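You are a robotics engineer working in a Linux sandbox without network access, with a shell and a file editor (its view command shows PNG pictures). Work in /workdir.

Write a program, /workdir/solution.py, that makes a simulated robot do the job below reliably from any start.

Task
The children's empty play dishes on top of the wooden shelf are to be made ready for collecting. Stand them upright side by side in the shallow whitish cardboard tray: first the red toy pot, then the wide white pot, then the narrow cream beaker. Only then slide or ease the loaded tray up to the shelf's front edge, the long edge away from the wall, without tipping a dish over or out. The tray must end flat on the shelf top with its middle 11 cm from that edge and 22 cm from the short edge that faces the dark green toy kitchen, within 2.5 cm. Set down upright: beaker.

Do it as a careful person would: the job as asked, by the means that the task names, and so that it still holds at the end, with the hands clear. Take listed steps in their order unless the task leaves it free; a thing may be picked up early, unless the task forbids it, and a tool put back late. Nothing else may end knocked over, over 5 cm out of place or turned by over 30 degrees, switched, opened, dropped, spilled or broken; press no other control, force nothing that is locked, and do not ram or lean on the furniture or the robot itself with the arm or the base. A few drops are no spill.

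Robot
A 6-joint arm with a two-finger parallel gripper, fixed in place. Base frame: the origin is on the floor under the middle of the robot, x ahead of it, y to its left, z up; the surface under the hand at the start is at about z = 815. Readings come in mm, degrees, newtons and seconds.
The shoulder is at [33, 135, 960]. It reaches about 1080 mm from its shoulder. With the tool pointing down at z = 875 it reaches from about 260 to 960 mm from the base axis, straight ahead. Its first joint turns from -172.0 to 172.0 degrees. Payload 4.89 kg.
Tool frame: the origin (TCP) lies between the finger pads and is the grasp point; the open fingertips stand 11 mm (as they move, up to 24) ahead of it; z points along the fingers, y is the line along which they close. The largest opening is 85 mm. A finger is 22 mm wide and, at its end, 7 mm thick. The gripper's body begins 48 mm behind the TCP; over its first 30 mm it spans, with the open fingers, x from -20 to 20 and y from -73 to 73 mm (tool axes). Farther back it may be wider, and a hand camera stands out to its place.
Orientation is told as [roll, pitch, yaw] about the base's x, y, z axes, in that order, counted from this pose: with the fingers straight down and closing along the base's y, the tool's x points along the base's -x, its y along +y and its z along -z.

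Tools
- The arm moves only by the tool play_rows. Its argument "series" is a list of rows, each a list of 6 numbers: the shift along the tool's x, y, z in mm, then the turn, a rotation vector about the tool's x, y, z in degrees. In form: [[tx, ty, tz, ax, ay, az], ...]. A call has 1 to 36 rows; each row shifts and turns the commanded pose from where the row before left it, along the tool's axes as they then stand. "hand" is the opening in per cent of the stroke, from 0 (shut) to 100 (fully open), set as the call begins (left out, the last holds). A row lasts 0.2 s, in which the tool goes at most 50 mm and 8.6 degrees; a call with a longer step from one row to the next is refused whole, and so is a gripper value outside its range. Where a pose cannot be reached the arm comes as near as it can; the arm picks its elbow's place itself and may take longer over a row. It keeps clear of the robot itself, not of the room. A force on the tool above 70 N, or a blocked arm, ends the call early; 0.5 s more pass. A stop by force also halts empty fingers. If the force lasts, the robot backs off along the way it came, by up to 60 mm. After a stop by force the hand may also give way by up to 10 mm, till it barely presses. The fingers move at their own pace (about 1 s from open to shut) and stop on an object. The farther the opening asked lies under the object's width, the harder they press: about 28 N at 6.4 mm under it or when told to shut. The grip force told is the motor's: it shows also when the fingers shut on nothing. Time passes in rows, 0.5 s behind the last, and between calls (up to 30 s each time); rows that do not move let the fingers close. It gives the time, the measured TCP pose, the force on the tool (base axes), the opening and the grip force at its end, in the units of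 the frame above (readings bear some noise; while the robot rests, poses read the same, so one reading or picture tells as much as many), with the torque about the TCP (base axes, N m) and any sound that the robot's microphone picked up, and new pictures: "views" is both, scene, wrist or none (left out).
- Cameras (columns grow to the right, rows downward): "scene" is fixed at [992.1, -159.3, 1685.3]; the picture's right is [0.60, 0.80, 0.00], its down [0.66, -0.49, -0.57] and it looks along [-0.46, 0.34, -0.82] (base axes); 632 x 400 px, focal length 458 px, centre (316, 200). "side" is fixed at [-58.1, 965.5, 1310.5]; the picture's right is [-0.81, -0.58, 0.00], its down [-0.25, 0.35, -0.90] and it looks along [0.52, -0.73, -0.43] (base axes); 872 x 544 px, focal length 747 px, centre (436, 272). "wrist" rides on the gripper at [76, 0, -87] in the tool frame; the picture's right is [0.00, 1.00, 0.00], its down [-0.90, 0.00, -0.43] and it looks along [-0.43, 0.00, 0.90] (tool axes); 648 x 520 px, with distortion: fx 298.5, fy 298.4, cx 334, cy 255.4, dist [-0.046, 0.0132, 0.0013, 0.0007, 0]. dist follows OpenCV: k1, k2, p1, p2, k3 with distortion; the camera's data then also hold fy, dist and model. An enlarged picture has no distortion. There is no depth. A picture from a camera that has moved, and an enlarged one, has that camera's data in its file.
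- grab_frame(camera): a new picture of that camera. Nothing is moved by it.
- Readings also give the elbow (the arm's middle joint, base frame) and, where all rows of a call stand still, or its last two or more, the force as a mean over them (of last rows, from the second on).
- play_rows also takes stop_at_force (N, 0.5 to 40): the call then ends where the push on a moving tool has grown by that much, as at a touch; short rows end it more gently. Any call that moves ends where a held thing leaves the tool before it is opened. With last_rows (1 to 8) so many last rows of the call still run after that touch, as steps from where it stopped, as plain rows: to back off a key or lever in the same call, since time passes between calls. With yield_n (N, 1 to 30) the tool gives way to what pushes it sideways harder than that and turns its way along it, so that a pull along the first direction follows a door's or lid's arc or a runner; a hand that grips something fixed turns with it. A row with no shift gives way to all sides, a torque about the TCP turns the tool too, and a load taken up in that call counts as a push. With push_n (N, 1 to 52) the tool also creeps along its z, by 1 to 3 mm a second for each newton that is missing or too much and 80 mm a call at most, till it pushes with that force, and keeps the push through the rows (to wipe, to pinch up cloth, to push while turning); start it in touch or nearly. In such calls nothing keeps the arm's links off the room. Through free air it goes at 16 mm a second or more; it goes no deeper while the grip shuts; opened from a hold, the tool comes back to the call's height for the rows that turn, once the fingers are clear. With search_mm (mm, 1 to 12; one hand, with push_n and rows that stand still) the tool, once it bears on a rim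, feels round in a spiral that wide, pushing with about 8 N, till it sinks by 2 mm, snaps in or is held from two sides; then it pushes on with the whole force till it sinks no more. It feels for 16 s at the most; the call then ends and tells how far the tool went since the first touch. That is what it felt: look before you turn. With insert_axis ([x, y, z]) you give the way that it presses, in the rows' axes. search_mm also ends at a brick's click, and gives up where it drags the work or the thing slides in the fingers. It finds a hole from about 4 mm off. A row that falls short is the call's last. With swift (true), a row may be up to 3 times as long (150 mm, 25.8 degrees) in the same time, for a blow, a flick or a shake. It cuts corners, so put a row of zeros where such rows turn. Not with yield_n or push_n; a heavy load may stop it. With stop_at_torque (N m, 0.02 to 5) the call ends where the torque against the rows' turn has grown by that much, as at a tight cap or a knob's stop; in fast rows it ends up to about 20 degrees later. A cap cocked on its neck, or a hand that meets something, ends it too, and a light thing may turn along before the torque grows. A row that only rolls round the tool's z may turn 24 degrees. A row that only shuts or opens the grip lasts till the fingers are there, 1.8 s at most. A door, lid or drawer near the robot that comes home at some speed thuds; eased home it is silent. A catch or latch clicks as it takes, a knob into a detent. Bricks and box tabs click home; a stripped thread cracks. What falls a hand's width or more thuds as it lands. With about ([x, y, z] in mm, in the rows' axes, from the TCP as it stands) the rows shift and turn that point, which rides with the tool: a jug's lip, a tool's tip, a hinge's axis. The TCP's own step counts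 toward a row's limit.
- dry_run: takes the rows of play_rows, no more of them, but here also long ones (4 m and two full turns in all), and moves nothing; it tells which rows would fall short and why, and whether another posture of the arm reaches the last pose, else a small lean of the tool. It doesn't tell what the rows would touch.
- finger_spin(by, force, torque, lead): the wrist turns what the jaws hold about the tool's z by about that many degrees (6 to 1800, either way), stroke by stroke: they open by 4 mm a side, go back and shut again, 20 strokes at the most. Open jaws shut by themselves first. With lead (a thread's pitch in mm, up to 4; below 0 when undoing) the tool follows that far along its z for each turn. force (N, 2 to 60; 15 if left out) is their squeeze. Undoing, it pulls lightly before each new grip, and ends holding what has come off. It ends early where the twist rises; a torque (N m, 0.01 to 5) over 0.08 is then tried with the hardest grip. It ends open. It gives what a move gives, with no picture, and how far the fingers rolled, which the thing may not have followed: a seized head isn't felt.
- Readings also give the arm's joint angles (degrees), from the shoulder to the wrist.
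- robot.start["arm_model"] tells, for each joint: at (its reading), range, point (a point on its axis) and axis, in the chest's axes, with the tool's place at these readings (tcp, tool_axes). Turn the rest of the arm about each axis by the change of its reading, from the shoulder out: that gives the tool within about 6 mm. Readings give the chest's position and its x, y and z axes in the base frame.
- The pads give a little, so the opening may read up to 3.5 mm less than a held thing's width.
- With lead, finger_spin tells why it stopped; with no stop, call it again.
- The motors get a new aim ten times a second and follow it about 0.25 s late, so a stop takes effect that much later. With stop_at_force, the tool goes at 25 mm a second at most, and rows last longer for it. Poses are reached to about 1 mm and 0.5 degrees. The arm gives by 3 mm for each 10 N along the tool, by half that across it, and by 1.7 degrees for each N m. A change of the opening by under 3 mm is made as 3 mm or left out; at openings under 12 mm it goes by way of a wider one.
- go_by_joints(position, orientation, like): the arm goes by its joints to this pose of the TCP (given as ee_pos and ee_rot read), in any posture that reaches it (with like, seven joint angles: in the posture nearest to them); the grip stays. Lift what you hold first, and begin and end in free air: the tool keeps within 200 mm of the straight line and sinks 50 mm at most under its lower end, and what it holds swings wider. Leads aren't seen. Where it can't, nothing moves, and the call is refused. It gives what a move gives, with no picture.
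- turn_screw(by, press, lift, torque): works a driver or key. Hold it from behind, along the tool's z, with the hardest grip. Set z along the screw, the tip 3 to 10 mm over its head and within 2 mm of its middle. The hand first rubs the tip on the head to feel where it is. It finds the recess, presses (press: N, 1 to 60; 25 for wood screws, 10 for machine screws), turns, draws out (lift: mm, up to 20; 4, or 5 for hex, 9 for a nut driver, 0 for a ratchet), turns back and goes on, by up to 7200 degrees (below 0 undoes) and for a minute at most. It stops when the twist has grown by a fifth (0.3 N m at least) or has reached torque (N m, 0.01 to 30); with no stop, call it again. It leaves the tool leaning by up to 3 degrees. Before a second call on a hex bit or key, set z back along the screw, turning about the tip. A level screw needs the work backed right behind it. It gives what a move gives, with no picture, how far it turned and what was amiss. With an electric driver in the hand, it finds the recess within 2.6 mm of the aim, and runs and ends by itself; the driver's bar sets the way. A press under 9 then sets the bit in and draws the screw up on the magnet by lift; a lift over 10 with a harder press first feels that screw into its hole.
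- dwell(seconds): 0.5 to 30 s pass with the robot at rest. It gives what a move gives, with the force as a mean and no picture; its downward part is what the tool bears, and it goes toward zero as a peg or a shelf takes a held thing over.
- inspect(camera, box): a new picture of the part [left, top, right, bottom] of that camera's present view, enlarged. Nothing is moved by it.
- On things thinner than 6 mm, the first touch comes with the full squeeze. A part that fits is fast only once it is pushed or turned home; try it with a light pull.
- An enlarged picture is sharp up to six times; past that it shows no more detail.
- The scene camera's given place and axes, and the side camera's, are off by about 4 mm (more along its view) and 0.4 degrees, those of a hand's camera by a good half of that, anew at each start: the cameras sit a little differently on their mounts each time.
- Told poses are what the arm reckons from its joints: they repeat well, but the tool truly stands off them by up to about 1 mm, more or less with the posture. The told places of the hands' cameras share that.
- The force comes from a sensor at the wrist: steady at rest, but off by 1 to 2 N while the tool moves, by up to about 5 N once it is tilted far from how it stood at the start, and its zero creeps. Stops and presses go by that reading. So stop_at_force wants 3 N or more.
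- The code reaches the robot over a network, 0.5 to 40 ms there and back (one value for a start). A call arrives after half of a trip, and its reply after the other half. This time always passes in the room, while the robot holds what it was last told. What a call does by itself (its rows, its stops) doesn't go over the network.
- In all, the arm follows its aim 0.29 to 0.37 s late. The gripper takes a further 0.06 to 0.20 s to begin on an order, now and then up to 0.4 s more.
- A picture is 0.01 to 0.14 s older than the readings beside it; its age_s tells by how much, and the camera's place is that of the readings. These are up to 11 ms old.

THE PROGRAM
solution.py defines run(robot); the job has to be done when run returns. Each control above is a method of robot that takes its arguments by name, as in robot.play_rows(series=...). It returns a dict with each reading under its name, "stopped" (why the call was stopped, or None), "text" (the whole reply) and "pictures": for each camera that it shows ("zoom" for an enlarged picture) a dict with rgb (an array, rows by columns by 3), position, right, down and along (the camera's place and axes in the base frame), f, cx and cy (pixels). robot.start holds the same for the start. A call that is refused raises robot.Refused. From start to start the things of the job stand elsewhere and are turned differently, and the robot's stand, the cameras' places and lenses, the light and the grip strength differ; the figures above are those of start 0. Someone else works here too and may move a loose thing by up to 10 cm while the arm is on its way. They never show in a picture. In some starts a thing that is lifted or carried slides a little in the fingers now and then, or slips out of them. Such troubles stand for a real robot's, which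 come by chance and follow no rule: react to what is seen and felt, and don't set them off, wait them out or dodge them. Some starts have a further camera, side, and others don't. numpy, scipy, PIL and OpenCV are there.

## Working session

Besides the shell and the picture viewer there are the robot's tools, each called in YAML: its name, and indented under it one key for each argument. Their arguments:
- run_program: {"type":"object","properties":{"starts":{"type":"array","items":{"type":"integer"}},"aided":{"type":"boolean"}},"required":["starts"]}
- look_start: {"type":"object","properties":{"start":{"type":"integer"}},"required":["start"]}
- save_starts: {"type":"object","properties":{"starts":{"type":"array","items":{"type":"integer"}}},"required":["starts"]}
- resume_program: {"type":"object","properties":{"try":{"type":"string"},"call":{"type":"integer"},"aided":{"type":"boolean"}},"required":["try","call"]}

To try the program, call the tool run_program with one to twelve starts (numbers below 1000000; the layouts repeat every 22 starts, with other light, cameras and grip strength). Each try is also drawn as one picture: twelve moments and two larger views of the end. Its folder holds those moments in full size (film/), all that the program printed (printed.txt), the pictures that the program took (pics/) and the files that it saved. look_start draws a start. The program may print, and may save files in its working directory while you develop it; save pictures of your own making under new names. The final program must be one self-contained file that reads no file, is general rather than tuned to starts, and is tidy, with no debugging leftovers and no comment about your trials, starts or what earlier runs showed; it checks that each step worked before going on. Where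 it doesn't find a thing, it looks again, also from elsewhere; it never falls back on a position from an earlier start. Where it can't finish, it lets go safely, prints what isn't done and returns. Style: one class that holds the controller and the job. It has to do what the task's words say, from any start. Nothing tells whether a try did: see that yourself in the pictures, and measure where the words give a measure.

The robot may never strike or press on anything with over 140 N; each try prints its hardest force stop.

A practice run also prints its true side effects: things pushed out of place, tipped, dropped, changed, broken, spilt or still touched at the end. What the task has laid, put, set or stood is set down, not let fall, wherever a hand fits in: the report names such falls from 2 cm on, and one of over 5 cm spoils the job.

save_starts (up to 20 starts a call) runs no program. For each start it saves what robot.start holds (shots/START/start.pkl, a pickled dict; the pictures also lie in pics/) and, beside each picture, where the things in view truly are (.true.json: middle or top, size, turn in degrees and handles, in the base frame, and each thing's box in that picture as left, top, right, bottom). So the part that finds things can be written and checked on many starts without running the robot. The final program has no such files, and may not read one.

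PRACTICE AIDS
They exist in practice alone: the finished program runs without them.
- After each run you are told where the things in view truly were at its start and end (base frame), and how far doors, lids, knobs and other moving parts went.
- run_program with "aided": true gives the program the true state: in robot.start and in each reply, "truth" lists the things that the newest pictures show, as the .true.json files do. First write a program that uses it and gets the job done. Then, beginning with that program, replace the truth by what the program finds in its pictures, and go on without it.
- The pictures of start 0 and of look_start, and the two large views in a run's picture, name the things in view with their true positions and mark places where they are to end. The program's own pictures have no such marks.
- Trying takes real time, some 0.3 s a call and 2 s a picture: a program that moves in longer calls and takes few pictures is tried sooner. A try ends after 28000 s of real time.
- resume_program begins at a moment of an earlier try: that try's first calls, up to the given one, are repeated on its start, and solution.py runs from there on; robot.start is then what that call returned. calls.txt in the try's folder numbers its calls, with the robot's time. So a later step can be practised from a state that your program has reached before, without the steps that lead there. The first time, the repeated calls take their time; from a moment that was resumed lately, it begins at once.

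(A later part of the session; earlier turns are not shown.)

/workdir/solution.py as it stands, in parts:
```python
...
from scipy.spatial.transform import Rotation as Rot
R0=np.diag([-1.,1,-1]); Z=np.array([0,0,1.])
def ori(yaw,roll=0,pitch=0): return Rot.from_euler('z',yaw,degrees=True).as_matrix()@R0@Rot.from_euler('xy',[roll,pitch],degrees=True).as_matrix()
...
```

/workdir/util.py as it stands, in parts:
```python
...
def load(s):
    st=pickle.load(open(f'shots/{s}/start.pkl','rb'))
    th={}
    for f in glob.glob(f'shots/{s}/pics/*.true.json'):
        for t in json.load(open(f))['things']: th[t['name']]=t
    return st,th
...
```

run_program:
  starts: [1,2,3,4,5,6,7,8]
  aided: true

```text
start 1: the program ran to its end; ended at 106 s after 51 calls; force stops 0; side effects: none; picture: runs/004_start1/film.png
truly, at the start (base frame, mm): toy pot middle [736.0, 66.0, 840.0], turned 168.0 degrees; white pairs tray middle [803.0, 321.0, 831.0], turned -45.0 degrees; white oil pot middle [523.0, 218.0, 850.0], turned -75.0 degrees; white beaker middle [486.0, 431.0, 858.0], turned 17.0 degrees; pine shelf top top [613.0, 377.0, 815.0], turned -45.0 degrees
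truly, at the end (base frame, mm): toy pot middle [443.0, 333.0, 844.0], turned -116.0 degrees; white pairs tray middle [407.0, 412.0, 831.0], turned -45.0 degrees; white oil pot middle [408.0, 441.0, 854.0], turned -78.0 degrees; white beaker middle [303.0, 453.0, 862.0], turned 16.0 degrees; pine shelf top top [613.0, 377.0, 815.0], turned -45.0 degrees
.0, 927.8] [-0.2, -0.1, -45.0] [-0.3, 0.4, 0.4] 59.2 None [('white beaker', [557.0, 408.0, 899.0], 16.0, 0)] []
36 carry white beaker 69.0 [628.2, 383.7, 927.5] [-0.2, -0.1, -44.9] [0.1, -0.2, 0.4] 59.2 None [('white beaker', [628.0, 384.0, 899.0], 16.0, 0)] []
37 carry white beaker 70.6 [698.3, 361.6, 928.2] [0.3, 0.2, -45.3] [0.2, 0.5, 0.3] 59.2 None [('white beaker', [698.0, 362.0, 900.0], 16.0, 0)] []
38 set white beaker 73.6 [698.9, 361.7, 890.2] [0.3, 0.2, -45.3] [0.6, -0.1, 1.4] 59.2 stopped in row 13: the force on the tool changed by as much as was asked; the commanded pose now lies on the row's line, as far along as the tool got [('white beaker', [699.0, 362.0, 862.0], 16.0, 0)] []
39 hand 75.0 [698.9, 361.7, 890.2] [0.3, 0.2, -45.3] [0.5, -0.2, 0.5] 78.9 None [] []
40 up white beaker 76.9 [698.8, 361.6, 999.7] [0.3, 0.2, -45.3] [0.2, 0.1, 0.3] 78.9 None [] []
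41 check 80.1 [697.4, 215.3, 1114.9] [0.2, 0.0, 45.0] [0.0, 0.2, 0.6] 85.3 None [] []
42 hover tray 83.2 [719.1, 257.8, 1015.4] [-0.2, 0.1, -44.9] [0.8, -0.4, 0.3] 25.2 None [] []
43 hover2 tray 84.3 [719.3, 257.7, 940.1] [0.1, -0.2, -44.9] [0.4, -0.2, 0.8] 25.2 None [] []
44 down tray 88.7 [718.6, 258.6, 848.9] [0.1, -0.3, -44.9] [0.3, 0.0, 0.1] 25.2 None [] []
45 hand 90.3 [718.7, 258.6, 848.8] [0.1, -0.3, -44.9] [0.3, 0.0, 0.3] 2.7 None [] []
46 drag 93.4 [587.1, 288.0, 849.5] [0.0, -0.2, -45.0] [0.2, -1.0, 0.2] 2.7 None [('toy pot', [708.0, 272.0, 845.0], -116.0, 0), ('white pairs tray', [672.0, 351.0, 831.0], -45.0, 0), ('white oil pot', [673.0, 380.0, 854.0], -78.0, 0), ('white beaker', [567.0, 392.0, 862.0], 16.0, 0)] []
47 drag 96.5 [455.4, 318.9, 849.0] [0.1, -0.2, -45.0] [0.2, 0.3, -0.3] 2.7 None [('toy pot', [576.0, 303.0, 844.0], -116.0, 0), ('white pairs tray', [540.0, 382.0, 831.0], -45.0, 0), ('white oil pot', [541.0, 411.0, 854.0], -78.0, 0), ('white beaker', [436.0, 423.0, 862.0], 16.0, 0)] []
48 drag 99.7 [322.1, 348.6, 849.0] [0.1, -0.3, -45.0] [1.3, -0.5, 0.6] 2.7 None [('toy pot', [443.0, 333.0, 844.0], -116.0, 0), ('white pairs tray', [407.0, 412.0, 831.0], -45.0, 0), ('white oil pot', [408.0, 441.0, 854.0], -78.0, 0), ('white beaker', [303.0, 453.0, 862.0], 16.0, 0)] []
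49 hand 101.0 [322.1, 348.6, 848.9] [0.1, -0.3, -45.0] [0.7, 0.0, -0.1] 22.1 None [] []
50 up 103.0 [322.3, 348.7, 969.2] [0.1, -0.3, -45.0] [0.2, -0.3, 0.2] 22.1 None [] []
51 final 106.1 [387.5, 390.8, 1144.2] [0.2, -0.1, 44.8] [0.4, 0.4, 0.2] 85.3 None [] []
ERR [-0.93903346 -0.35533906  0.        ]

start 2: the program ran to its end; ended at 99 s after 51 calls; force stops 0; side effects: none; picture: runs/004_start2/film.png
truly, at the start (base frame, mm): toy pot middle [621.0, 45.0, 840.0], turned 38.0 degrees; white pairs tray middle [677.0, 304.0, 831.0], turned -45.0 degrees; white oil pot middle [460.0, 209.0, 850.0], turned -33.0 degrees; white beaker middle [455.0, 420.0, 858.0], turned 108.0 degrees; pine shelf top top [578.0, 342.0, 815.0], turned -45.0 degrees
truly, at the end (base frame, mm): toy pot middle [409.0, 299.0, 844.0], turned 65.0 degrees; white pairs tray middle [373.0, 377.0, 831.0], turned -45.0 degrees; white oil pot middle [373.0, 408.0, 854.0], turned -34.0 degrees; white beaker middle [269.0, 419.0, 862.0], turned 108.0 degrees; pine shelf top top [578.0, 342.0, 815.0], turned -45.0 degrees
.5, -0.4, -0.4] 58.8 None [('white beaker', [495.0, 395.0, 899.0], 108.0, 0)] []
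36 carry white beaker 65.3 [533.5, 368.8, 927.6] [0.4, 0.4, -44.9] [-1.1, -0.3, -0.5] 58.8 None [('white beaker', [534.0, 369.0, 900.0], 108.0, 1)] []
37 carry white beaker 66.6 [573.6, 345.0, 928.2] [-0.1, -0.1, -44.9] [-0.3, -0.2, -0.3] 58.8 None [('white beaker', [574.0, 345.0, 900.0], 108.0, 0)] []
38 set white beaker 69.7 [573.6, 344.9, 889.1] [-0.1, -0.2, -44.9] [-0.9, -0.4, 0.5] 58.8 stopped in row 13: the force on the tool changed by as much as was asked; the commanded pose now lies on the row's line, as far along as the tool got [('white beaker', [574.0, 345.0, 862.0], 108.0, 0)] []
39 hand 70.9 [573.6, 344.9, 889.1] [-0.1, -0.2, -44.9] [-1.2, -0.8, -0.1] 78.5 None [] []
40 up white beaker 72.8 [573.5, 345.0, 999.3] [-0.1, -0.2, -44.9] [-1.0, -0.4, -0.1] 78.5 None [] []
41 check 75.9 [570.9, 198.0, 1114.3] [0.2, 0.2, 45.2] [-0.2, -0.7, -0.8] 85.2 None [] []
42 hover tray 79.0 [593.8, 241.4, 1014.9] [0.1, 0.1, -45.2] [-1.3, -0.4, -0.3] 25.7 None [] []
43 hover2 tray 80.1 [593.2, 240.3, 940.0] [0.0, -0.4, -45.2] [-1.0, -0.3, 0.5] 25.7 None [] []
44 down tray 84.4 [592.9, 241.1, 849.6] [0.1, -0.4, -45.2] [-0.4, -0.9, -0.2] 25.7 None [] []
45 hand 85.9 [592.9, 241.1, 849.5] [0.0, -0.4, -45.1] [-0.3, -0.5, 0.0] 2.9 None [] []
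46 drag 88.3 [490.9, 264.8, 849.5] [0.1, -0.5, -45.2] [0.5, -0.9, -0.7] 2.9 None [('toy pot', [612.0, 249.0, 844.0], 65.0, 0), ('white pairs tray', [576.0, 328.0, 831.0], -45.0, 0), ('white oil pot', [576.0, 358.0, 854.0], -33.0, 0), ('white beaker', [472.0, 369.0, 862.0], 108.0, 0)] []
47 drag 90.8 [389.3, 289.4, 849.5] [0.0, -0.5, -45.2] [0.2, -1.3, 0.6] 2.9 None [('toy pot', [511.0, 273.0, 844.0], 65.0, 0), ('white pairs tray', [474.0, 352.0, 831.0], -45.0, 0), ('white oil pot', [475.0, 383.0, 854.0], -34.0, 0), ('white beaker', [371.0, 393.0, 862.0], 108.0, 0)] []
48 drag 93.3 [287.9, 314.7, 849.8] [0.0, -0.5, -45.2] [-0.5, -1.1, 0.3] 2.9 None [('toy pot', [409.0, 299.0, 844.0], 65.0, 0), ('white pairs tray', [373.0, 377.0, 831.0], -45.0, 0), ('white oil pot', [373.0, 408.0, 854.0], -34.0, 0), ('white beaker', [269.0, 419.0, 862.0], 108.0, 0)] []
49 hand 94.4 [287.9, 314.7, 850.9] [0.0, -0.5, -45.2] [-0.6, -0.2, -0.3] 22.1 None [] []
50 up 96.3 [287.7, 314.3, 970.3] [0.1, -0.5, -45.2] [-0.8, -0.9, 0.0] 22.1 None [] []
51 final 99.3 [352.7, 356.3, 1144.6] [0.2, -0.2, 45.2] [-1.6, 0.1, -0.6] 85.2 None [] []
ERR [ 0.06096654 -0.35533906  0.        ]

start 3: the program ran to its end; ended at 103 s after 51 calls; force stops 0; side effects: none; picture: runs/004_start3/film.png
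truly, at the start (base frame, mm): toy pot middle [642.0, 204.0, 840.0], turned 125.0 degrees; white pairs tray middle [786.0, 376.0, 831.0], turned -45.0 degrees; white oil pot middle [489.0, 325.0, 850.0], turned -149.0 degrees; white beaker middle [540.0, 451.0, 858.0], turned 62.0 degrees; pine shelf top top [613.0, 448.0, 815.0], turned -45.0 degrees
truly, at the end (base frame, mm): toy pot middle [444.0, 405.0, 844.0], turned -116.0 degrees; white pairs tray middle [409.0, 484.0, 831.0], turned -45.0 degrees; white oil pot middle [409.0, 516.0, 854.0], turned -150.0 degrees; white beaker middle [305.0, 524.0, 862.0], turned 58.0 degrees; pine shelf top top [613.0, 448.0, 815.0], turned -45.0 degrees
0.1, 0.0, -45.0] [-0.9, -0.2, -0.4] 58.8 None [('white beaker', [588.0, 439.0, 903.0], 58.0, 0)] []
36 carry white beaker 67.1 [634.7, 428.3, 928.2] [0.3, 0.1, -45.0] [-0.1, -1.1, 1.1] 58.8 None [('white beaker', [635.0, 428.0, 904.0], 58.0, 0)] []
37 carry white beaker 68.4 [682.7, 416.2, 928.6] [-0.2, 0.0, -45.0] [-0.5, 0.7, -0.7] 58.8 None [('white beaker', [683.0, 416.0, 904.0], 58.0, 0)] []
38 set white beaker 71.6 [682.5, 416.0, 886.3] [-0.2, 0.0, -45.0] [-0.2, -0.6, 1.4] 58.8 stopped in row 13: the force on the tool changed by as much as was asked; the commanded pose now lies on the row's line, as far along as the tool got [('white beaker', [683.0, 416.0, 862.0], 58.0, 0)] []
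39 hand 72.8 [682.5, 416.1, 886.4] [-0.2, 0.0, -45.0] [-0.4, -0.9, 1.2] 78.7 None [] []
40 up white beaker 74.7 [681.7, 416.2, 996.4] [-0.1, 0.0, -45.0] [-0.1, 0.5, -0.1] 78.7 None [] []
41 check 77.8 [679.9, 270.3, 1115.4] [0.0, 0.2, 45.2] [0.2, -0.3, 0.4] 85.1 None [] []
42 hover tray 80.9 [702.7, 313.0, 1014.3] [0.0, 0.1, -45.1] [0.1, -0.5, 0.1] 26.0 None [] []
43 hover2 tray 82.0 [702.3, 313.2, 940.4] [0.0, -0.4, -45.0] [-0.1, 0.0, 0.5] 26.0 None [] []
44 down tray 86.3 [701.8, 313.1, 848.7] [0.1, -0.4, -45.0] [0.0, 0.2, 1.0] 26.0 None [] []
45 hand 87.8 [701.8, 313.1, 848.4] [0.0, -0.4, -45.0] [-0.1, 0.4, 0.9] 2.8 None [] []
46 drag 90.6 [575.6, 348.9, 848.5] [0.1, -0.5, -45.1] [0.5, -0.7, 0.9] 2.8 None [('toy pot', [696.0, 333.0, 844.0], -116.0, 0), ('white pairs tray', [660.0, 412.0, 831.0], -45.0, 0), ('white oil pot', [661.0, 443.0, 854.0], -150.0, 0), ('white beaker', [557.0, 452.0, 862.0], 58.0, 0)] []
47 drag 93.7 [449.5, 384.9, 849.2] [-0.1, -0.4, -45.0] [-0.4, -0.2, 0.3] 2.8 None [('toy pot', [570.0, 369.0, 844.0], -116.0, 0), ('white pairs tray', [534.0, 448.0, 831.0], -45.0, 0), ('white oil pot', [534.0, 479.0, 854.0], -150.0, 0), ('white beaker', [430.0, 488.0, 862.0], 58.0, 0)] []
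48 drag 96.5 [324.2, 420.8, 849.1] [0.0, -0.4, -45.1] [0.4, -0.2, 0.4] 2.8 None [('toy pot', [444.0, 405.0, 845.0], -116.0, 0), ('white pairs tray', [409.0, 484.0, 831.0], -45.0, 0), ('white oil pot', [409.0, 516.0, 854.0], -150.0, 0), ('white beaker', [305.0, 524.0, 862.0], 58.0, 0)] []
49 hand 97.8 [324.1, 421.2, 850.1] [0.0, -0.4, -45.1] [0.2, 0.1, 0.5] 22.1 None [] []
50 up 99.7 [323.7, 420.5, 970.4] [0.1, -0.4, -45.1] [-0.5, -0.1, -0.9] 22.1 None [] []
51 final 102.8 [387.1, 461.7, 1144.2] [0.0, -0.2, 45.2] [-0.6, 0.4, 0.4] 84.8 None [] []
ERR [1.06096654 0.64466094 0.        ]

start 4: the program ran to its end; ended at 117 s after 61 calls; force stops 0; side effects: none; picture: runs/004_start4/film.png
truly, at the start (base frame, mm): toy pot middle [699.0, 114.0, 840.0], turned -65.0 degrees; white pairs tray middle [719.0, 360.0, 831.0], turned -45.0 degrees; white oil pot middle [501.0, 287.0, 850.0], turned 102.0 degrees; white beaker middle [527.0, 523.0, 858.0], turned -125.0 degrees; pine shelf top top [648.0, 342.0, 815.0], turned -45.0 degrees
truly, at the end (base frame, mm): toy pot middle [479.0, 299.0, 844.0], turned -115.0 degrees; white pairs tray middle [442.0, 377.0, 831.0], turned -45.0 degrees; white oil pot middle [443.0, 408.0, 854.0], turned 103.0 degrees; white beaker middle [338.0, 418.0, 862.0], turned -125.0 degrees; pine shelf top top [648.0, 342.0, 815.0], turned -45.0 degrees
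.0, 0.1, -0.7] 58.5 None [('white beaker', [556.0, 483.0, 900.0], -125.0, 0)] []
46 carry white beaker 82.9 [585.1, 440.9, 928.2] [0.0, -0.2, -44.9] [0.2, 0.4, -0.6] 58.5 None [('white beaker', [585.0, 441.0, 900.0], -125.0, 0)] []
47 carry white beaker 84.2 [615.2, 400.9, 927.8] [0.0, 0.3, -44.9] [0.2, 0.0, -0.3] 58.5 None [('white beaker', [615.0, 401.0, 900.0], -125.0, 0)] []
48 set white beaker 87.2 [615.2, 400.5, 889.8] [0.0, 0.2, -44.9] [-0.4, 0.4, 1.3] 58.5 stopped in row 12: the force on the tool changed by as much as was asked; the commanded pose now lies on the row's line, as far along as the tool got [('white beaker', [615.0, 401.0, 862.0], -125.0, 0)] []
49 hand 88.5 [615.1, 400.5, 889.8] [0.0, 0.2, -44.9] [-0.2, 0.2, 0.2] 78.0 None [] []
50 up white beaker 90.4 [615.6, 400.5, 999.9] [0.0, 0.2, -44.9] [0.0, 0.0, -0.7] 78.0 None [] []
51 check 93.7 [612.2, 254.6, 1114.7] [0.3, 0.0, 44.7] [-0.1, 0.3, 0.0] 85.3 None [] []
52 hover tray 96.8 [635.1, 296.2, 1014.5] [-0.2, -0.1, -44.9] [0.4, 0.0, -0.2] 25.5 None [] []
53 hover2 tray 97.9 [635.0, 297.5, 940.8] [-0.1, -0.1, -44.8] [-0.1, -0.2, 0.1] 25.5 None [] []
54 down tray 102.2 [635.1, 297.4, 849.2] [-0.1, -0.2, -44.8] [0.0, 0.2, -0.2] 25.5 None [] []
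55 hand 103.8 [635.1, 297.3, 849.2] [-0.1, -0.2, -44.9] [-0.1, 0.2, -0.1] 2.9 None [] []
56 drag 106.0 [544.1, 302.8, 849.2] [0.1, -0.3, -45.0] [1.5, -1.1, 2.9] 2.9 None [('toy pot', [666.0, 288.0, 844.0], -115.0, 0), ('white pairs tray', [629.0, 366.0, 831.0], -45.0, 0), ('white oil pot', [630.0, 397.0, 854.0], 103.0, 0), ('white beaker', [525.0, 407.0, 862.0], -125.0, 0)] []
57 drag 108.4 [451.1, 308.5, 849.1] [0.0, -0.3, -45.0] [1.1, 0.1, -0.2] 2.9 None [('toy pot', [573.0, 293.0, 844.0], -115.0, 0), ('white pairs tray', [536.0, 372.0, 831.0], -45.0, 0), ('white oil pot', [537.0, 403.0, 854.0], 103.0, 0), ('white beaker', [432.0, 412.0, 862.0], -125.0, 0)] []
58 drag 110.7 [357.6, 313.6, 849.2] [0.0, -0.3, -45.0] [1.0, -0.4, -0.7] 2.9 None [('toy pot', [479.0, 299.0, 844.0], -115.0, 0), ('white pairs tray', [442.0, 377.0, 831.0], -45.0, 0), ('white oil pot', [443.0, 408.0, 854.0], 103.0, 0), ('white beaker', [338.0, 418.0, 862.0], -125.0, 0)] []
59 hand 112.0 [357.7, 313.6, 849.2] [0.0, -0.3, -45.0] [0.4, -0.1, -0.5] 22.1 None [] []
60 up 113.9 [357.5, 313.4, 969.0] [0.1, -0.3, -45.0] [0.0, 0.2, -0.2] 22.1 None [] []
61 final 117.0 [422.2, 355.3, 1144.8] [0.1, 0.0, 44.8] [-0.2, -0.3, -0.4] 85.3 None [] []
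ERR [-0.93903346 -0.35533906  0.        ]

start 5: the program ran to its end; ended at 105 s after 51 calls; force stops 0; side effects: none; picture: runs/004_start5/film.png
truly, at the start (base frame, mm): toy pot middle [729.0, 8.0, 840.0], turned -45.0 degrees; white pairs tray middle [871.0, 173.0, 831.0], turned -45.0 degrees; white oil pot middle [571.0, 175.0, 850.0], turned -76.0 degrees; white beaker middle [583.0, 375.0, 858.0], turned 7.0 degrees; pine shelf top top [648.0, 342.0, 815.0], turned -45.0 degrees
truly, at the end (base frame, mm): toy pot middle [480.0, 299.0, 844.0], turned 65.0 degrees; white pairs tray middle [444.0, 377.0, 831.0], turned -45.0 degrees; white oil pot middle [444.0, 409.0, 854.0], turned -76.0 degrees; white beaker middle [339.0, 419.0, 862.0], turned 7.0 degrees; pine shelf top top [648.0, 342.0, 815.0], turned -45.0 degrees
2 [644.9, 320.8, 928.2] [-0.1, -0.2, -45.0] [-0.1, 0.1, -0.2] 58.3 None [('white beaker', [645.0, 321.0, 901.0], 7.0, 0)] []
36 carry white beaker 67.8 [705.1, 266.6, 927.8] [0.0, -0.2, -45.0] [-0.1, -0.1, -0.3] 58.3 None [('white beaker', [705.0, 267.0, 900.0], 7.0, 0)] []
37 carry white beaker 69.5 [767.2, 213.5, 927.5] [0.1, 0.2, -45.0] [0.3, 0.0, 0.2] 58.3 None [('white beaker', [767.0, 214.0, 900.0], 7.0, 0)] []
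38 set white beaker 72.5 [766.5, 213.6, 889.1] [0.1, 0.2, -45.0] [0.6, 0.1, 1.2] 58.3 stopped in row 13: the force on the tool changed by as much as was asked; the commanded pose now lies on the row's line, as far along as the tool got [('white beaker', [766.0, 214.0, 862.0], 7.0, 0)] []
39 hand 73.8 [766.5, 213.6, 889.0] [0.1, 0.2, -45.0] [0.6, -0.2, 0.3] 78.3 None [] []
40 up white beaker 75.6 [766.5, 213.6, 998.9] [0.1, 0.1, -45.0] [0.4, -0.1, 0.0] 78.3 None [] []
41 check 78.6 [764.9, 66.6, 1114.4] [0.3, -0.3, 44.9] [0.3, 0.1, -0.3] 85.1 None [] []
42 hover tray 81.7 [786.9, 110.1, 1014.9] [-0.3, 0.0, -45.1] [0.4, 0.3, 0.3] 25.5 None [] []
43 hover2 tray 82.7 [787.1, 110.2, 940.6] [0.2, -0.1, -45.0] [0.3, 0.1, 0.5] 25.5 None [] []
44 down tray 87.0 [786.7, 109.5, 848.1] [0.2, -0.1, -45.0] [0.4, 0.0, 0.7] 25.5 None [] []
45 hand 88.4 [786.7, 109.5, 848.2] [0.1, -0.1, -45.0] [0.5, 0.2, 0.6] 2.9 None [] []
46 drag 91.8 [644.1, 175.6, 848.2] [0.1, -0.3, -45.1] [-3.0, 0.0, 7.9] 2.9 None [('toy pot', [765.0, 161.0, 844.0], 64.0, 0), ('white pairs tray', [729.0, 239.0, 831.0], -45.0, 0), ('white oil pot', [729.0, 270.0, 854.0], -76.0, 0), ('white beaker', [624.0, 281.0, 862.0], 7.0, 0)] []
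47 drag 95.3 [501.4, 245.1, 848.1] [0.2, -0.3, -45.1] [0.5, -0.6, 0.5] 2.9 None [('toy pot', [622.0, 230.0, 844.0], 65.0, 0), ('white pairs tray', [586.0, 308.0, 831.0], -45.0, 0), ('white oil pot', [586.0, 340.0, 854.0], -77.0, 0), ('white beaker', [481.0, 350.0, 862.0], 7.0, 0)] []
48 drag 98.7 [358.8, 314.0, 849.1] [0.0, -0.2, -45.0] [0.4, 0.0, -0.1] 2.9 None [('toy pot', [479.0, 299.0, 845.0], 65.0, 0), ('white pairs tray', [444.0, 377.0, 831.0], -45.0, 0), ('white oil pot', [443.0, 409.0, 854.0], -76.0, 0), ('white beaker', [339.0, 419.0, 862.0], 7.0, 0)] []
49 hand 99.9 [359.0, 314.0, 849.2] [0.1, -0.2, -45.0] [0.7, 0.1, 0.0] 22.0 None [] []
50 up 101.7 [358.5, 313.6, 969.8] [0.1, -0.2, -45.0] [0.4, 0.1, -0.5] 22.0 None [] []
51 final 104.8 [421.7, 356.7, 1145.1] [0.0, 0.3, 45.1] [0.1, -0.2, -0.2] 84.7 None [] []
ERR [ 1.06096654 -0.35533906  0.        ]

start 6: the program ran to its end; ended at 100 s after 51 calls; force stops 0; side effects: none; picture: runs/004_start6/film.png
truly, at the start (base frame, mm): toy pot middle [682.0, 91.0, 840.0], turned -142.0 degrees; white pairs tray middle [821.0, 268.0, 831.0], turned -45.0 degrees; white oil pot middle [559.0, 184.0, 850.0], turned -114.0 degrees; white beaker middle [509.0, 333.0, 858.0], turned -156.0 degrees; pine shelf top top [578.0, 413.0, 815.0], turned -45.0 degrees
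truly, at the end (base frame, mm): toy pot middle [409.0, 371.0, 844.0], turned -113.0 degrees; white pairs tray middle [373.0, 449.0, 831.0], turned -45.0 degrees; white oil pot middle [374.0, 478.0, 854.0], turned -114.0 degrees; white beaker middle [269.0, 489.0, 862.0], turned -156.0 degrees; pine shelf top top [578.0, 413.0, 815.0], turned -45.0 degrees
0.2, -45.0] [-0.4, 0.1, -0.2] 59.9 None [('white beaker', [580.0, 325.0, 901.0], -156.0, 1)] []
36 carry white beaker 63.8 [647.5, 316.0, 927.5] [-0.1, -0.1, -45.0] [0.0, 0.4, -0.1] 59.9 None [('white beaker', [648.0, 317.0, 900.0], -156.0, 0)] []
37 carry white beaker 65.3 [718.0, 308.1, 927.3] [-0.1, 0.3, -45.0] [-0.5, 0.0, -0.3] 59.9 None [('white beaker', [718.0, 309.0, 900.0], -156.0, 0)] []
38 set white beaker 68.2 [717.3, 307.9, 889.4] [0.0, 0.3, -45.0] [0.5, -0.2, 1.1] 59.9 stopped in row 12: the force on the tool changed by as much as was asked; the commanded pose now lies on the row's line, as far along as the tool got [('white beaker', [717.0, 308.0, 862.0], -156.0, 0)] []
39 hand 69.5 [717.3, 308.0, 889.4] [0.0, 0.3, -45.0] [0.5, 0.1, 0.0] 78.7 None [] []
40 up white beaker 71.3 [717.1, 308.1, 999.2] [0.0, 0.3, -45.0] [0.2, 0.0, -0.2] 78.7 None [] []
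41 check 74.3 [715.5, 162.6, 1115.8] [-0.3, 0.0, 44.9] [-0.3, 0.3, -0.5] 85.1 None [] []
42 hover tray 77.4 [736.4, 205.6, 1014.9] [-0.3, 0.3, -45.2] [-0.4, 0.4, 0.0] 26.0 None [] []
43 hover2 tray 78.4 [737.2, 204.9, 939.4] [0.2, 0.2, -44.6] [-0.2, 1.0, 0.3] 26.0 None [] []
44 down tray 82.7 [736.5, 204.3, 849.6] [0.2, 0.2, -44.6] [-0.4, 0.3, 0.3] 26.0 None [] []
45 hand 83.9 [736.4, 204.3, 849.6] [0.1, -0.3, -44.7] [-0.2, 0.2, 0.4] 3.1 None [] []
46 drag 87.3 [586.5, 264.3, 850.9] [0.0, 0.1, -44.8] [0.0, 0.3, -0.2] 2.8 None [('toy pot', [708.0, 250.0, 845.0], -113.0, 0), ('white pairs tray', [671.0, 328.0, 832.0], -45.0, 0), ('white oil pot', [672.0, 358.0, 855.0], -113.0, 0), ('white beaker', [567.0, 369.0, 863.0], -156.0, 0)] []
47 drag 90.8 [437.2, 324.1, 849.8] [0.1, 0.0, -44.8] [0.2, 0.0, -0.1] 2.8 None [('toy pot', [558.0, 310.0, 844.0], -113.0, 0), ('white pairs tray', [522.0, 388.0, 831.0], -45.0, 0), ('white oil pot', [523.0, 417.0, 854.0], -113.0, 0), ('white beaker', [418.0, 429.0, 862.0], -156.0, 0)] []
48 drag 94.2 [288.5, 384.8, 849.7] [0.1, -0.1, -44.8] [0.1, -0.4, 0.0] 2.8 None [('toy pot', [409.0, 371.0, 844.0], -113.0, 0), ('white pairs tray', [373.0, 449.0, 831.0], -45.0, 0), ('white oil pot', [374.0, 478.0, 854.0], -114.0, 0), ('white beaker', [269.0, 489.0, 862.0], -156.0, 0)] []
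49 hand 95.4 [288.5, 384.8, 849.7] [0.1, -0.1, -44.8] [0.2, 0.5, -0.4] 22.1 None [] []
50 up 97.3 [288.4, 384.8, 970.4] [0.2, -0.1, -44.8] [-0.2, 0.6, 0.1] 22.1 None [] []
51 final 100.3 [352.1, 427.1, 1144.6] [-0.1, 0.0, 45.2] [-0.1, 0.3, -0.2] 84.8 None [] []
ERR [0.06096654 0.64466094 0.        ]

start 7: the program ran to its end; ended at 103 s after 51 calls; force stops 0; side effects: none; picture: runs/004_start7/film.png
truly, at the start (base frame, mm): toy pot middle [614.0, 192.0, 840.0], turned 69.0 degrees; white pairs tray middle [739.0, 375.0, 831.0], turned -45.0 degrees; white oil pot middle [470.0, 267.0, 850.0], turned 31.0 degrees; white beaker middle [443.0, 416.0, 858.0], turned 104.0 degrees; pine shelf top top [613.0, 377.0, 815.0], turned -45.0 degrees
truly, at the end (base frame, mm): toy pot middle [445.0, 334.0, 844.0], turned 65.0 degrees; white pairs tray middle [408.0, 412.0, 831.0], turned -45.0 degrees; white oil pot middle [409.0, 442.0, 854.0], turned 31.0 degrees; white beaker middle [305.0, 452.0, 862.0], turned 109.0 degrees; pine shelf top top [613.0, 377.0, 815.0], turned -45.0 degrees
 beaker', [508.0, 416.0, 900.0], 104.0, 1)] []
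36 carry white beaker 67.4 [571.2, 415.8, 927.4] [-0.2, 0.0, -45.0] [-0.6, 0.3, -0.4] 59.2 None [('white beaker', [572.0, 415.0, 899.0], 104.0, 0)] []
37 carry white beaker 69.0 [634.7, 414.7, 928.5] [0.2, -0.1, -45.0] [-0.9, 0.3, -0.6] 59.2 None [('white beaker', [635.0, 415.0, 903.0], 108.0, 1)] []
38 set white beaker 72.2 [635.2, 414.9, 887.2] [0.2, -0.1, -45.0] [-0.4, -0.1, 0.7] 59.2 stopped in row 13: the force on the tool changed by as much as was asked; the commanded pose now lies on the row's line, as far along as the tool got [('white beaker', [635.0, 415.0, 862.0], 108.0, 1)] []
39 hand 73.5 [635.1, 414.9, 887.2] [0.2, -0.1, -45.0] [-0.4, 0.0, 0.1] 77.9 None [('white beaker', [636.0, 415.0, 862.0], 109.0, 0)] []
40 up white beaker 75.5 [635.1, 415.0, 996.9] [0.3, -0.1, -45.0] [-0.3, -0.2, -0.9] 77.9 None [] []
41 check 78.6 [633.3, 269.4, 1115.1] [0.2, 0.4, 44.9] [-0.5, -0.1, -0.4] 84.7 None [] []
42 hover tray 81.8 [654.6, 312.7, 1015.6] [0.1, 0.1, -44.7] [-0.3, 0.1, -0.2] 25.2 None [] []
43 hover2 tray 82.9 [655.3, 311.7, 940.1] [0.1, 0.1, -45.2] [-0.5, 0.2, -0.1] 25.2 None [] []
44 down tray 87.3 [655.7, 312.1, 849.4] [0.2, 0.1, -45.2] [-0.5, 0.0, -0.2] 25.2 None [] []
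45 hand 88.8 [655.7, 312.2, 849.3] [0.0, -0.3, -45.1] [-0.6, 0.8, 0.0] 2.7 None [] []
46 drag 91.6 [544.5, 323.9, 849.4] [0.1, -0.3, -45.2] [1.8, -0.4, 2.3] 2.7 None [('toy pot', [666.0, 309.0, 844.0], 65.0, 0), ('white pairs tray', [629.0, 388.0, 831.0], -45.0, 0), ('white oil pot', [630.0, 418.0, 854.0], 31.0, 0), ('white beaker', [526.0, 427.0, 862.0], 109.0, 0)] []
47 drag 94.3 [433.5, 336.5, 849.3] [0.1, -0.3, -45.2] [0.6, -0.3, -0.3] 2.7 None [('toy pot', [555.0, 322.0, 844.0], 65.0, 0), ('white pairs tray', [518.0, 400.0, 831.0], -45.0, 0), ('white oil pot', [519.0, 430.0, 854.0], 31.0, 0), ('white beaker', [415.0, 440.0, 862.0], 109.0, 0)] []
48 drag 97.0 [323.5, 348.5, 850.3] [0.0, -0.3, -45.2] [0.3, 0.3, -0.5] 2.7 None [('toy pot', [445.0, 334.0, 845.0], 65.0, 0), ('white pairs tray', [408.0, 412.0, 831.0], -45.0, 0), ('white oil pot', [409.0, 442.0, 854.0], 31.0, 0), ('white beaker', [305.0, 452.0, 862.0], 109.0, 0)] []
49 hand 98.4 [323.7, 349.2, 850.4] [-0.1, -0.3, -45.2] [0.0, 0.1, -0.4] 22.1 None [] []
50 up 100.3 [323.6, 349.0, 970.5] [0.0, -0.3, -45.2] [-0.5, -0.1, -0.8] 22.1 None [] []
51 final 103.5 [387.1, 390.6, 1144.8] [0.1, 0.2, 45.0] [-0.7, 0.0, -1.1] 84.7 None [] []
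ERR [ 0.06096654 -0.35533906  0.        ]

start 8: the program ran to its end; ended at 99 s after 51 calls; force stops 0; side effects: none; picture: runs/004_start8/film.png
truly, at the start (base frame, mm): toy pot middle [733.0, 91.0, 840.0], turned -174.0 degrees; white pairs tray middle [827.0, 327.0, 831.0], turned -45.0 degrees; white oil pot middle [583.0, 203.0, 850.0], turned -45.0 degrees; white beaker middle [537.0, 310.0, 858.0], turned -169.0 degrees; pine shelf top top [613.0, 377.0, 815.0], turned -45.0 degrees
truly, at the end (base frame, mm): toy pot middle [446.0, 332.0, 844.0], turned -116.0 degrees; white pairs tray middle [409.0, 411.0, 831.0], turned -45.0 degrees; white oil pot middle [409.0, 441.0, 854.0], turned -46.0 degrees; white beaker middle [304.0, 451.0, 862.0], turned -174.0 degrees; pine shelf top top [613.0, 377.0, 815.0], turned -45.0 degrees
.0, 329.0, 899.0], -169.0, 0)] []
36 carry white beaker 63.1 [660.6, 348.1, 927.3] [-0.2, -0.1, -45.0] [0.1, 0.1, -0.4] 59.3 None [('white beaker', [660.0, 348.0, 899.0], -169.0, 1)] []
37 carry white beaker 64.6 [723.2, 367.3, 927.9] [-0.1, -0.1, -45.0] [0.1, -0.7, -0.8] 58.3 None [('white beaker', [722.0, 368.0, 900.0], -172.0, 1)] []
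38 set white beaker 67.5 [723.1, 367.2, 890.2] [-0.1, -0.1, -45.0] [0.4, 0.6, 0.3] 58.3 stopped in row 12: the force on the tool changed by as much as was asked; the commanded pose now lies on the row's line, as far along as the tool got [('white beaker', [722.0, 368.0, 862.0], -172.0, 1)] []
39 hand 68.8 [723.1, 367.2, 890.2] [-0.1, -0.1, -45.0] [0.1, 0.7, 0.0] 78.1 None [('white beaker', [722.0, 367.0, 862.0], -173.0, 0)] []
40 up white beaker 70.6 [723.0, 367.0, 999.9] [-0.1, -0.1, -45.0] [0.2, 0.0, -1.3] 78.1 None [] []
41 check 73.7 [721.6, 221.7, 1115.2] [-0.1, 0.0, 45.2] [-0.4, 0.3, -1.1] 85.1 None [] []
42 hover tray 76.8 [743.2, 264.1, 1015.9] [0.1, 0.3, -45.4] [0.1, 0.3, -0.9] 25.6 None [] []
43 hover2 tray 77.8 [742.1, 263.8, 939.0] [-0.1, -0.1, -44.7] [0.1, 0.4, 0.2] 25.6 None [] []
44 down tray 82.1 [742.5, 263.7, 849.2] [-0.1, -0.1, -44.7] [-0.1, 0.9, -0.5] 25.6 None [] []
45 hand 84.0 [742.5, 263.7, 849.3] [0.0, -0.1, -44.8] [0.1, 0.7, -0.1] 2.9 None [] []
46 drag 87.0 [603.3, 291.8, 849.3] [0.0, -0.1, -44.8] [0.8, -0.2, -0.5] 2.9 None [('toy pot', [725.0, 276.0, 844.0], -116.0, 0), ('white pairs tray', [687.0, 355.0, 831.0], -45.0, 0), ('white oil pot', [688.0, 384.0, 854.0], -46.0, 0), ('white beaker', [582.0, 395.0, 862.0], -173.0, 0)] []
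47 drag 90.1 [464.2, 320.4, 849.2] [0.0, -0.1, -44.8] [0.7, -0.1, 0.7] 2.9 None [('toy pot', [586.0, 305.0, 844.0], -116.0, 0), ('white pairs tray', [548.0, 384.0, 831.0], -45.0, 0), ('white oil pot', [549.0, 413.0, 854.0], -46.0, 0), ('white beaker', [443.0, 424.0, 862.0], -174.0, 0)] []
48 drag 93.1 [324.7, 348.0, 849.2] [0.0, -0.1, -44.8] [-0.4, 0.1, 0.1] 2.9 None [('toy pot', [446.0, 332.0, 844.0], -116.0, 0), ('white pairs tray', [409.0, 411.0, 831.0], -45.0, 0), ('white oil pot', [409.0, 441.0, 854.0], -46.0, 0), ('white beaker', [304.0, 451.0, 862.0], -174.0, 0)] []
49 hand 94.4 [324.8, 348.0, 849.2] [0.0, -0.1, -44.8] [-0.7, 0.6, -0.3] 22.0 None [] []
50 up 96.2 [324.8, 348.6, 970.2] [0.0, -0.1, -44.8] [0.3, 0.8, -1.2] 22.0 None [] []
51 final 99.3 [387.2, 391.6, 1144.9] [-0.2, 0.3, 45.0] [-0.6, 0.6, -1.4] 84.7 None [] []
ERR [ 1.06096654 -1.35533906  0.        ]
```

```bash
cd /workdir; cat > ana.py <<'E'
import pickle, sys, glob, numpy as np
from scipy.spatial.transform import Rotation as Rot
R0=np.diag([-1.,1,-1])
for d in sys.argv[1:]:
    L=pickle.load(open(d+'/log.pkl','rb'))
    print(d,len(L), 'retry' if 'RETRY' in open(d+'/printed.txt').read() else '')
    prev=None; held=None; ref=None
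    for i,x in enumerate(L):
        T=x['alltruth']; tag=x['tag']
        nm=tag.split(' ',1)[1] if tag.split(' ')[0] in('lift','carry','set') else None
        if prev:
            for n,t in T.items():
                if n in prev and 'centre' in t and n!=nm and tag not in('drag','hand'):
                    dd=np.array(t['centre'])-prev[n]['centre']
                    if np.abs(dd).max()>2.5: print('   MOVED',i,tag,n,dd,t['yaw']-prev[n]['yaw'],t['tilt'])
        if nm:
            R=Rot.from_euler('xyz',x['ee_rot'],degrees=True).as_matrix()@R0
            rel=R.T@(np.array(T[nm]['centre'])-x['ee_pos']); s=np.r_[rel,T[nm]['tilt'],(T[nm]['yaw']-x['ee_rot'][2]+180)%360-180,x['gripper_width']]
            if held!=nm: 
                print('   grip',i,nm,np.round(s,1),x['finger_force']); ref=s
            elif np.abs(s-ref).max()>2.2: print('      slide',i,tag,np.round(s-ref,1),x['stopped'] and x['stopped'][:70]); ref=s
        held=nm
        if x['stopped'] and not tag.startswith('set'): print('   STOP',i,tag,x['stopped'])
        prev=T
E
python3 ana.py runs/004_start*; sed -n 4,22p runs/004_start4/printed.txt | cut -c1-330
```

```text
runs/004_start1 52 
   grip 7 toy pot [ -0.3 -43.2  26.1   0.  178.9   4.1] 35.7
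   grip 20 white oil pot [   0.4  -43.5   34.3    0.  -120.     5.1] 37.3
      slide 23 carry white oil pot [-0.2 -0.6 -0.2  0.  -3.  -0.3] None
   grip 33 white beaker [ 0.3  0.1 28.3  1.  61.  59.2] 38.2
runs/004_start2 52 
   grip 7 toy pot [ -0.1 -43.4  27.5   0.    0.2   3.6] 22.6
   grip 20 white oil pot [ -0.4 -43.8  34.9   0.  -78.    3.6] 22.8
   grip 33 white beaker [-1.00e-01 -1.00e-01  2.83e+01  0.00e+00  1.53e+02  5.88e+01] 25.5
runs/004_start3 52 
   grip 7 toy pot [ -0.2 -43.   27.2   0.  178.8   3.6] 32.0
   grip 20 white oil pot [ 1.000e-01 -4.300e+01  3.500e+01  0.000e+00  1.653e+02  5.600e+00] 34.1
   grip 33 white beaker [ -0.   -0.7  29.2   0.  107.   58.8] 34.3
      slide 34 lift white beaker [-0.8  0.9 -5.1  0.  -4.   0. ] None
runs/004_start4 62 retry
   grip 7 toy pot [-1.000e-01 -4.310e+01  2.710e+01  0.000e+00 -1.798e+02  3.600e+00] 35.7
      slide 9 carry toy pot [ 6.000e-01  4.000e-01 -2.000e-01  0.000e+00  3.594e+02  0.000e+00] None
      slide 10 carry toy pot [-2.000e-01 -6.000e-01 -5.000e-01  0.000e+00 -3.595e+02  0.000e+00] None
   MOVED 18 down white oil pot white oil pot [ 79. -35.   0.] 0.0 0
   grip 20 white oil pot [ -30.7 -122.8   52.8    0.    56.7    0. ] 32.0
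      slide 21 lift white oil pot [-0.4  0.6 28.   0.   0.   0. ] None
      slide 22 carry white oil pot [75.7 28.4 -0.9  0.   0.   0. ] None
   grip 30 white oil pot [  0.1 -43.7  35.1   0.   58.3   4.7] 37.3
   grip 43 white beaker [  0.2  -0.3  28.1   0.  -80.1  58.5] 38.3
runs/004_start5 52 
   grip 7 toy pot [ -0.2 -42.4  25.8   0.   -0.2   3.5] 32.7
   grip 20 white oil pot [   0.   -43.2   34.2    0.  -121.     5.3] 34.7
   grip 33 white beaker [ 0.4 -0.3 27.7  0.  52.  58.3] 28.1
runs/004_start6 52 
   grip 7 toy pot [  -0.4  -42.8   25.9    0.  -177.2    3.9] 21.4
   grip 20 white oil pot [  -0.2  -43.9   34.2    0.  -158.     4.5] 21.6
   grip 33 white beaker [  -0.3    0.4   27.4    0.  -111.    59.9] 20.8
runs/004_start7 52 
   grip 7 toy pot [ -0.6 -42.9  26.1   0.   -0.1   3.7] 30.5
   grip 20 white oil pot [  0.2 -43.1  34.3   0.  -13.4   5.4] 33.4
   grip 33 white beaker [-9.000e-01 -1.000e-01  2.810e+01  0.000e+00  1.487e+02  5.920e+01] 34.2
      slide 37 carry white beaker [ 0.9  0.5 -2.6  1.   4.3  0. ] None
runs/004_start8 52 
   grip 7 toy pot [ 1.00e-01 -4.29e+01  2.65e+01  0.00e+00  1.79e+02  3.60e+00] 34.4
   grip 20 white oil pot [ -0.4 -43.7  34.8   0.  -90.    5.5] 36.8
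   grip 33 white beaker [   0.5   -0.6   28.1    0.  -124.    59.3] 37.2
      slide 37 carry white beaker [ 0.9  0.3 -0.2  1.  -3.  -1. ] None
3 hover toy pot 8.7 [658.6, 95.0, 995.1] [-5.1, 0.0, 114.8] [-0.2, 0.1, 0.0] 31.2 None [] []
4 hover2 toy pot 9.8 [659.2, 95.3, 920.4] [-5.0, 0.0, 114.9] [0.1, 0.0, 0.1] 31.2 None [] []
5 down toy pot 12.8 [659.6, 95.4, 863.1] [-5.0, 0.0, 114.8] [0.3, 0.0, 0.4] 31.2 None [] []
6 hand 14.3 [659.6, 95.4, 863.1] [-5.0, 0.0, 114.9] [0.2, 0.1, 0.3] 3.6 None [] []
7 lift toy pot 15.4 [659.9, 95.9, 878.2] [-5.0, 0.0, 114.8] [-0.2, 0.0, -0.5] 3.6 None [('toy pot', [701.0, 115.0, 855.0], -65.0, 0)] []
8 lift toy pot 16.7 [659.5, 95.9, 906.1] [-4.9, 0.0, 114.8] [0.3, 0.1, -0.5] 3.6 None [('toy pot', [700.0, 115.0, 883.0], -65.0, 0)] []
9 carry toy pot 18.2 [677.5, 163.9, 906.0] [-5.0, 0.0, 98.4] [0.3, -0.1, -0.4] 3.6 None [('toy pot', [722.0, 170.0, 883.0], -82.0, 0)] []
10 carry toy pot 19.8 [696.0, 232.6, 905.4] [-5.1, -0.1, 81.9] [0.1, -0.2, -0.9] 3.6 None [('toy pot', [741.0, 226.0, 883.0], -98.0, 0)] []
11 carry toy pot 21.3 [715.1, 300.6, 906.7] [-4.9, 0.1, 65.0] [0.0, 0.0, -0.7] 3.6 None [('toy pot', [756.0, 282.0, 883.0], -115.0, 0)] []
12 set toy pot 24.4 [715.4, 300.8, 867.2] [-4.9, 0.1, 65.0] [0.3, -0.1, 0.2] 3.6 stopped in row 13: the force on the tool changed by as much as was asked; the commanded pose now lies on the row's line, as far along as the tool got [('toy pot', [756.0, 282.0, 844.0], -115.0, 0)] []
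13 hand 25.7 [714.9, 300.1, 867.1] [-4.9, 0.1, 65.0] [0.1, -0.1, 0.0] 22.1 None [] []
14 up toy pot 27.6 [715.1, 300.5, 977.4] [-4.9, 0.1, 65.0] [0.3, -0.4, -0.1] 22.1 None [] []
15 check 29.3 [612.1, 255.0, 1115.0] [-0.5, -0.3, 44.9] [-0.4, 0.0, 0.0] 85.3 None [] []
16 hover white oil pot 31.0 [469.7, 317.8, 1015.9] [-2.4, 0.4, 44.8] [0.0, 0.1, -0.2] 30.7 None [] []
17 hover2 white oil pot 32.1 [469.6, 318.9, 940.2] [-2.3, 0.0, 45.3] [0.2, -0.1, -0.2] 30.7 None [] []
18 down white oil pot 35.1 [469.8, 318.3, 883.1] [-2.3, 0.0, 45.3] [0.0, -0.3, 0.3] 30.7 None [('white oil pot', [580.0, 252.0, 850.0], 102.0, 0)] []
19 hand 36.6 [469.8, 318.2, 883.0] [-2.3, 0.0, 45.3] [0.1, -0.2, 0.3] 0.0 None [] []
20 lift white oil pot 37.7 [469.6, 317.9, 897.8] [-2.3, -0.1, 45.3] [0.0, 0.0, -0.2] 0.0 None [] []
21 lift white oil pot 39.0 [468.9, 317.9, 925.8] [-2.3, -0.1, 45.3] [0.4, -0.1, -0.3] 0.0 None [] []
```

```bash
cd /workdir; sed -i 's/^R0=np.diag(\[-1.,1,-1\]); Z/import builtins\n_f=[]\ndef print(*a): _f.append(" ".join(map(str,a)))\nR0=np.diag([-1.,1,-1]); Z/; s/finally: pickle.dump(j.log,open(.log.pkl.,.wb.))/finally: pickle.dump(j.log,open("log.pkl","wb")); open("log.txt","w").write("\\n".join(_f))/' solution.py; tail -3 solution.py; head -6 solution.py; cp solution.py explore.py
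sed -i "s/, 'retry' if .*/)/; s/^import pickle, sys, glob, numpy as np/import pickle, sys, glob, numpy as np\nnp.set_printoptions(suppress=True)/; s/if held!=nm: /if held==nm: s[4]=ref[4]+(s[4]-ref[4]+180)%360-180\n            if held!=nm: /; s/print('   grip',i,nm,np.round(s,1),x\['finger_force'\]); ref=s/ref=s; (x['gripper_width']<3.2) and print('   grip',i,nm,np.round(s,1),x['finger_force'])/" ana.py
```

```text
    j=J(robot)
    try: j.go()
    finally: pickle.dump(j.log,open("log.pkl","wb")); open("log.txt","w").write("\n".join(_f))
import numpy as np, pickle
from scipy.spatial.transform import Rotation as Rot
import builtins
_f=[]
def print(*a): _f.append(" ".join(map(str,a)))
R0=np.diag([-1.,1,-1]); Z=np.array([0,0,1.])
```

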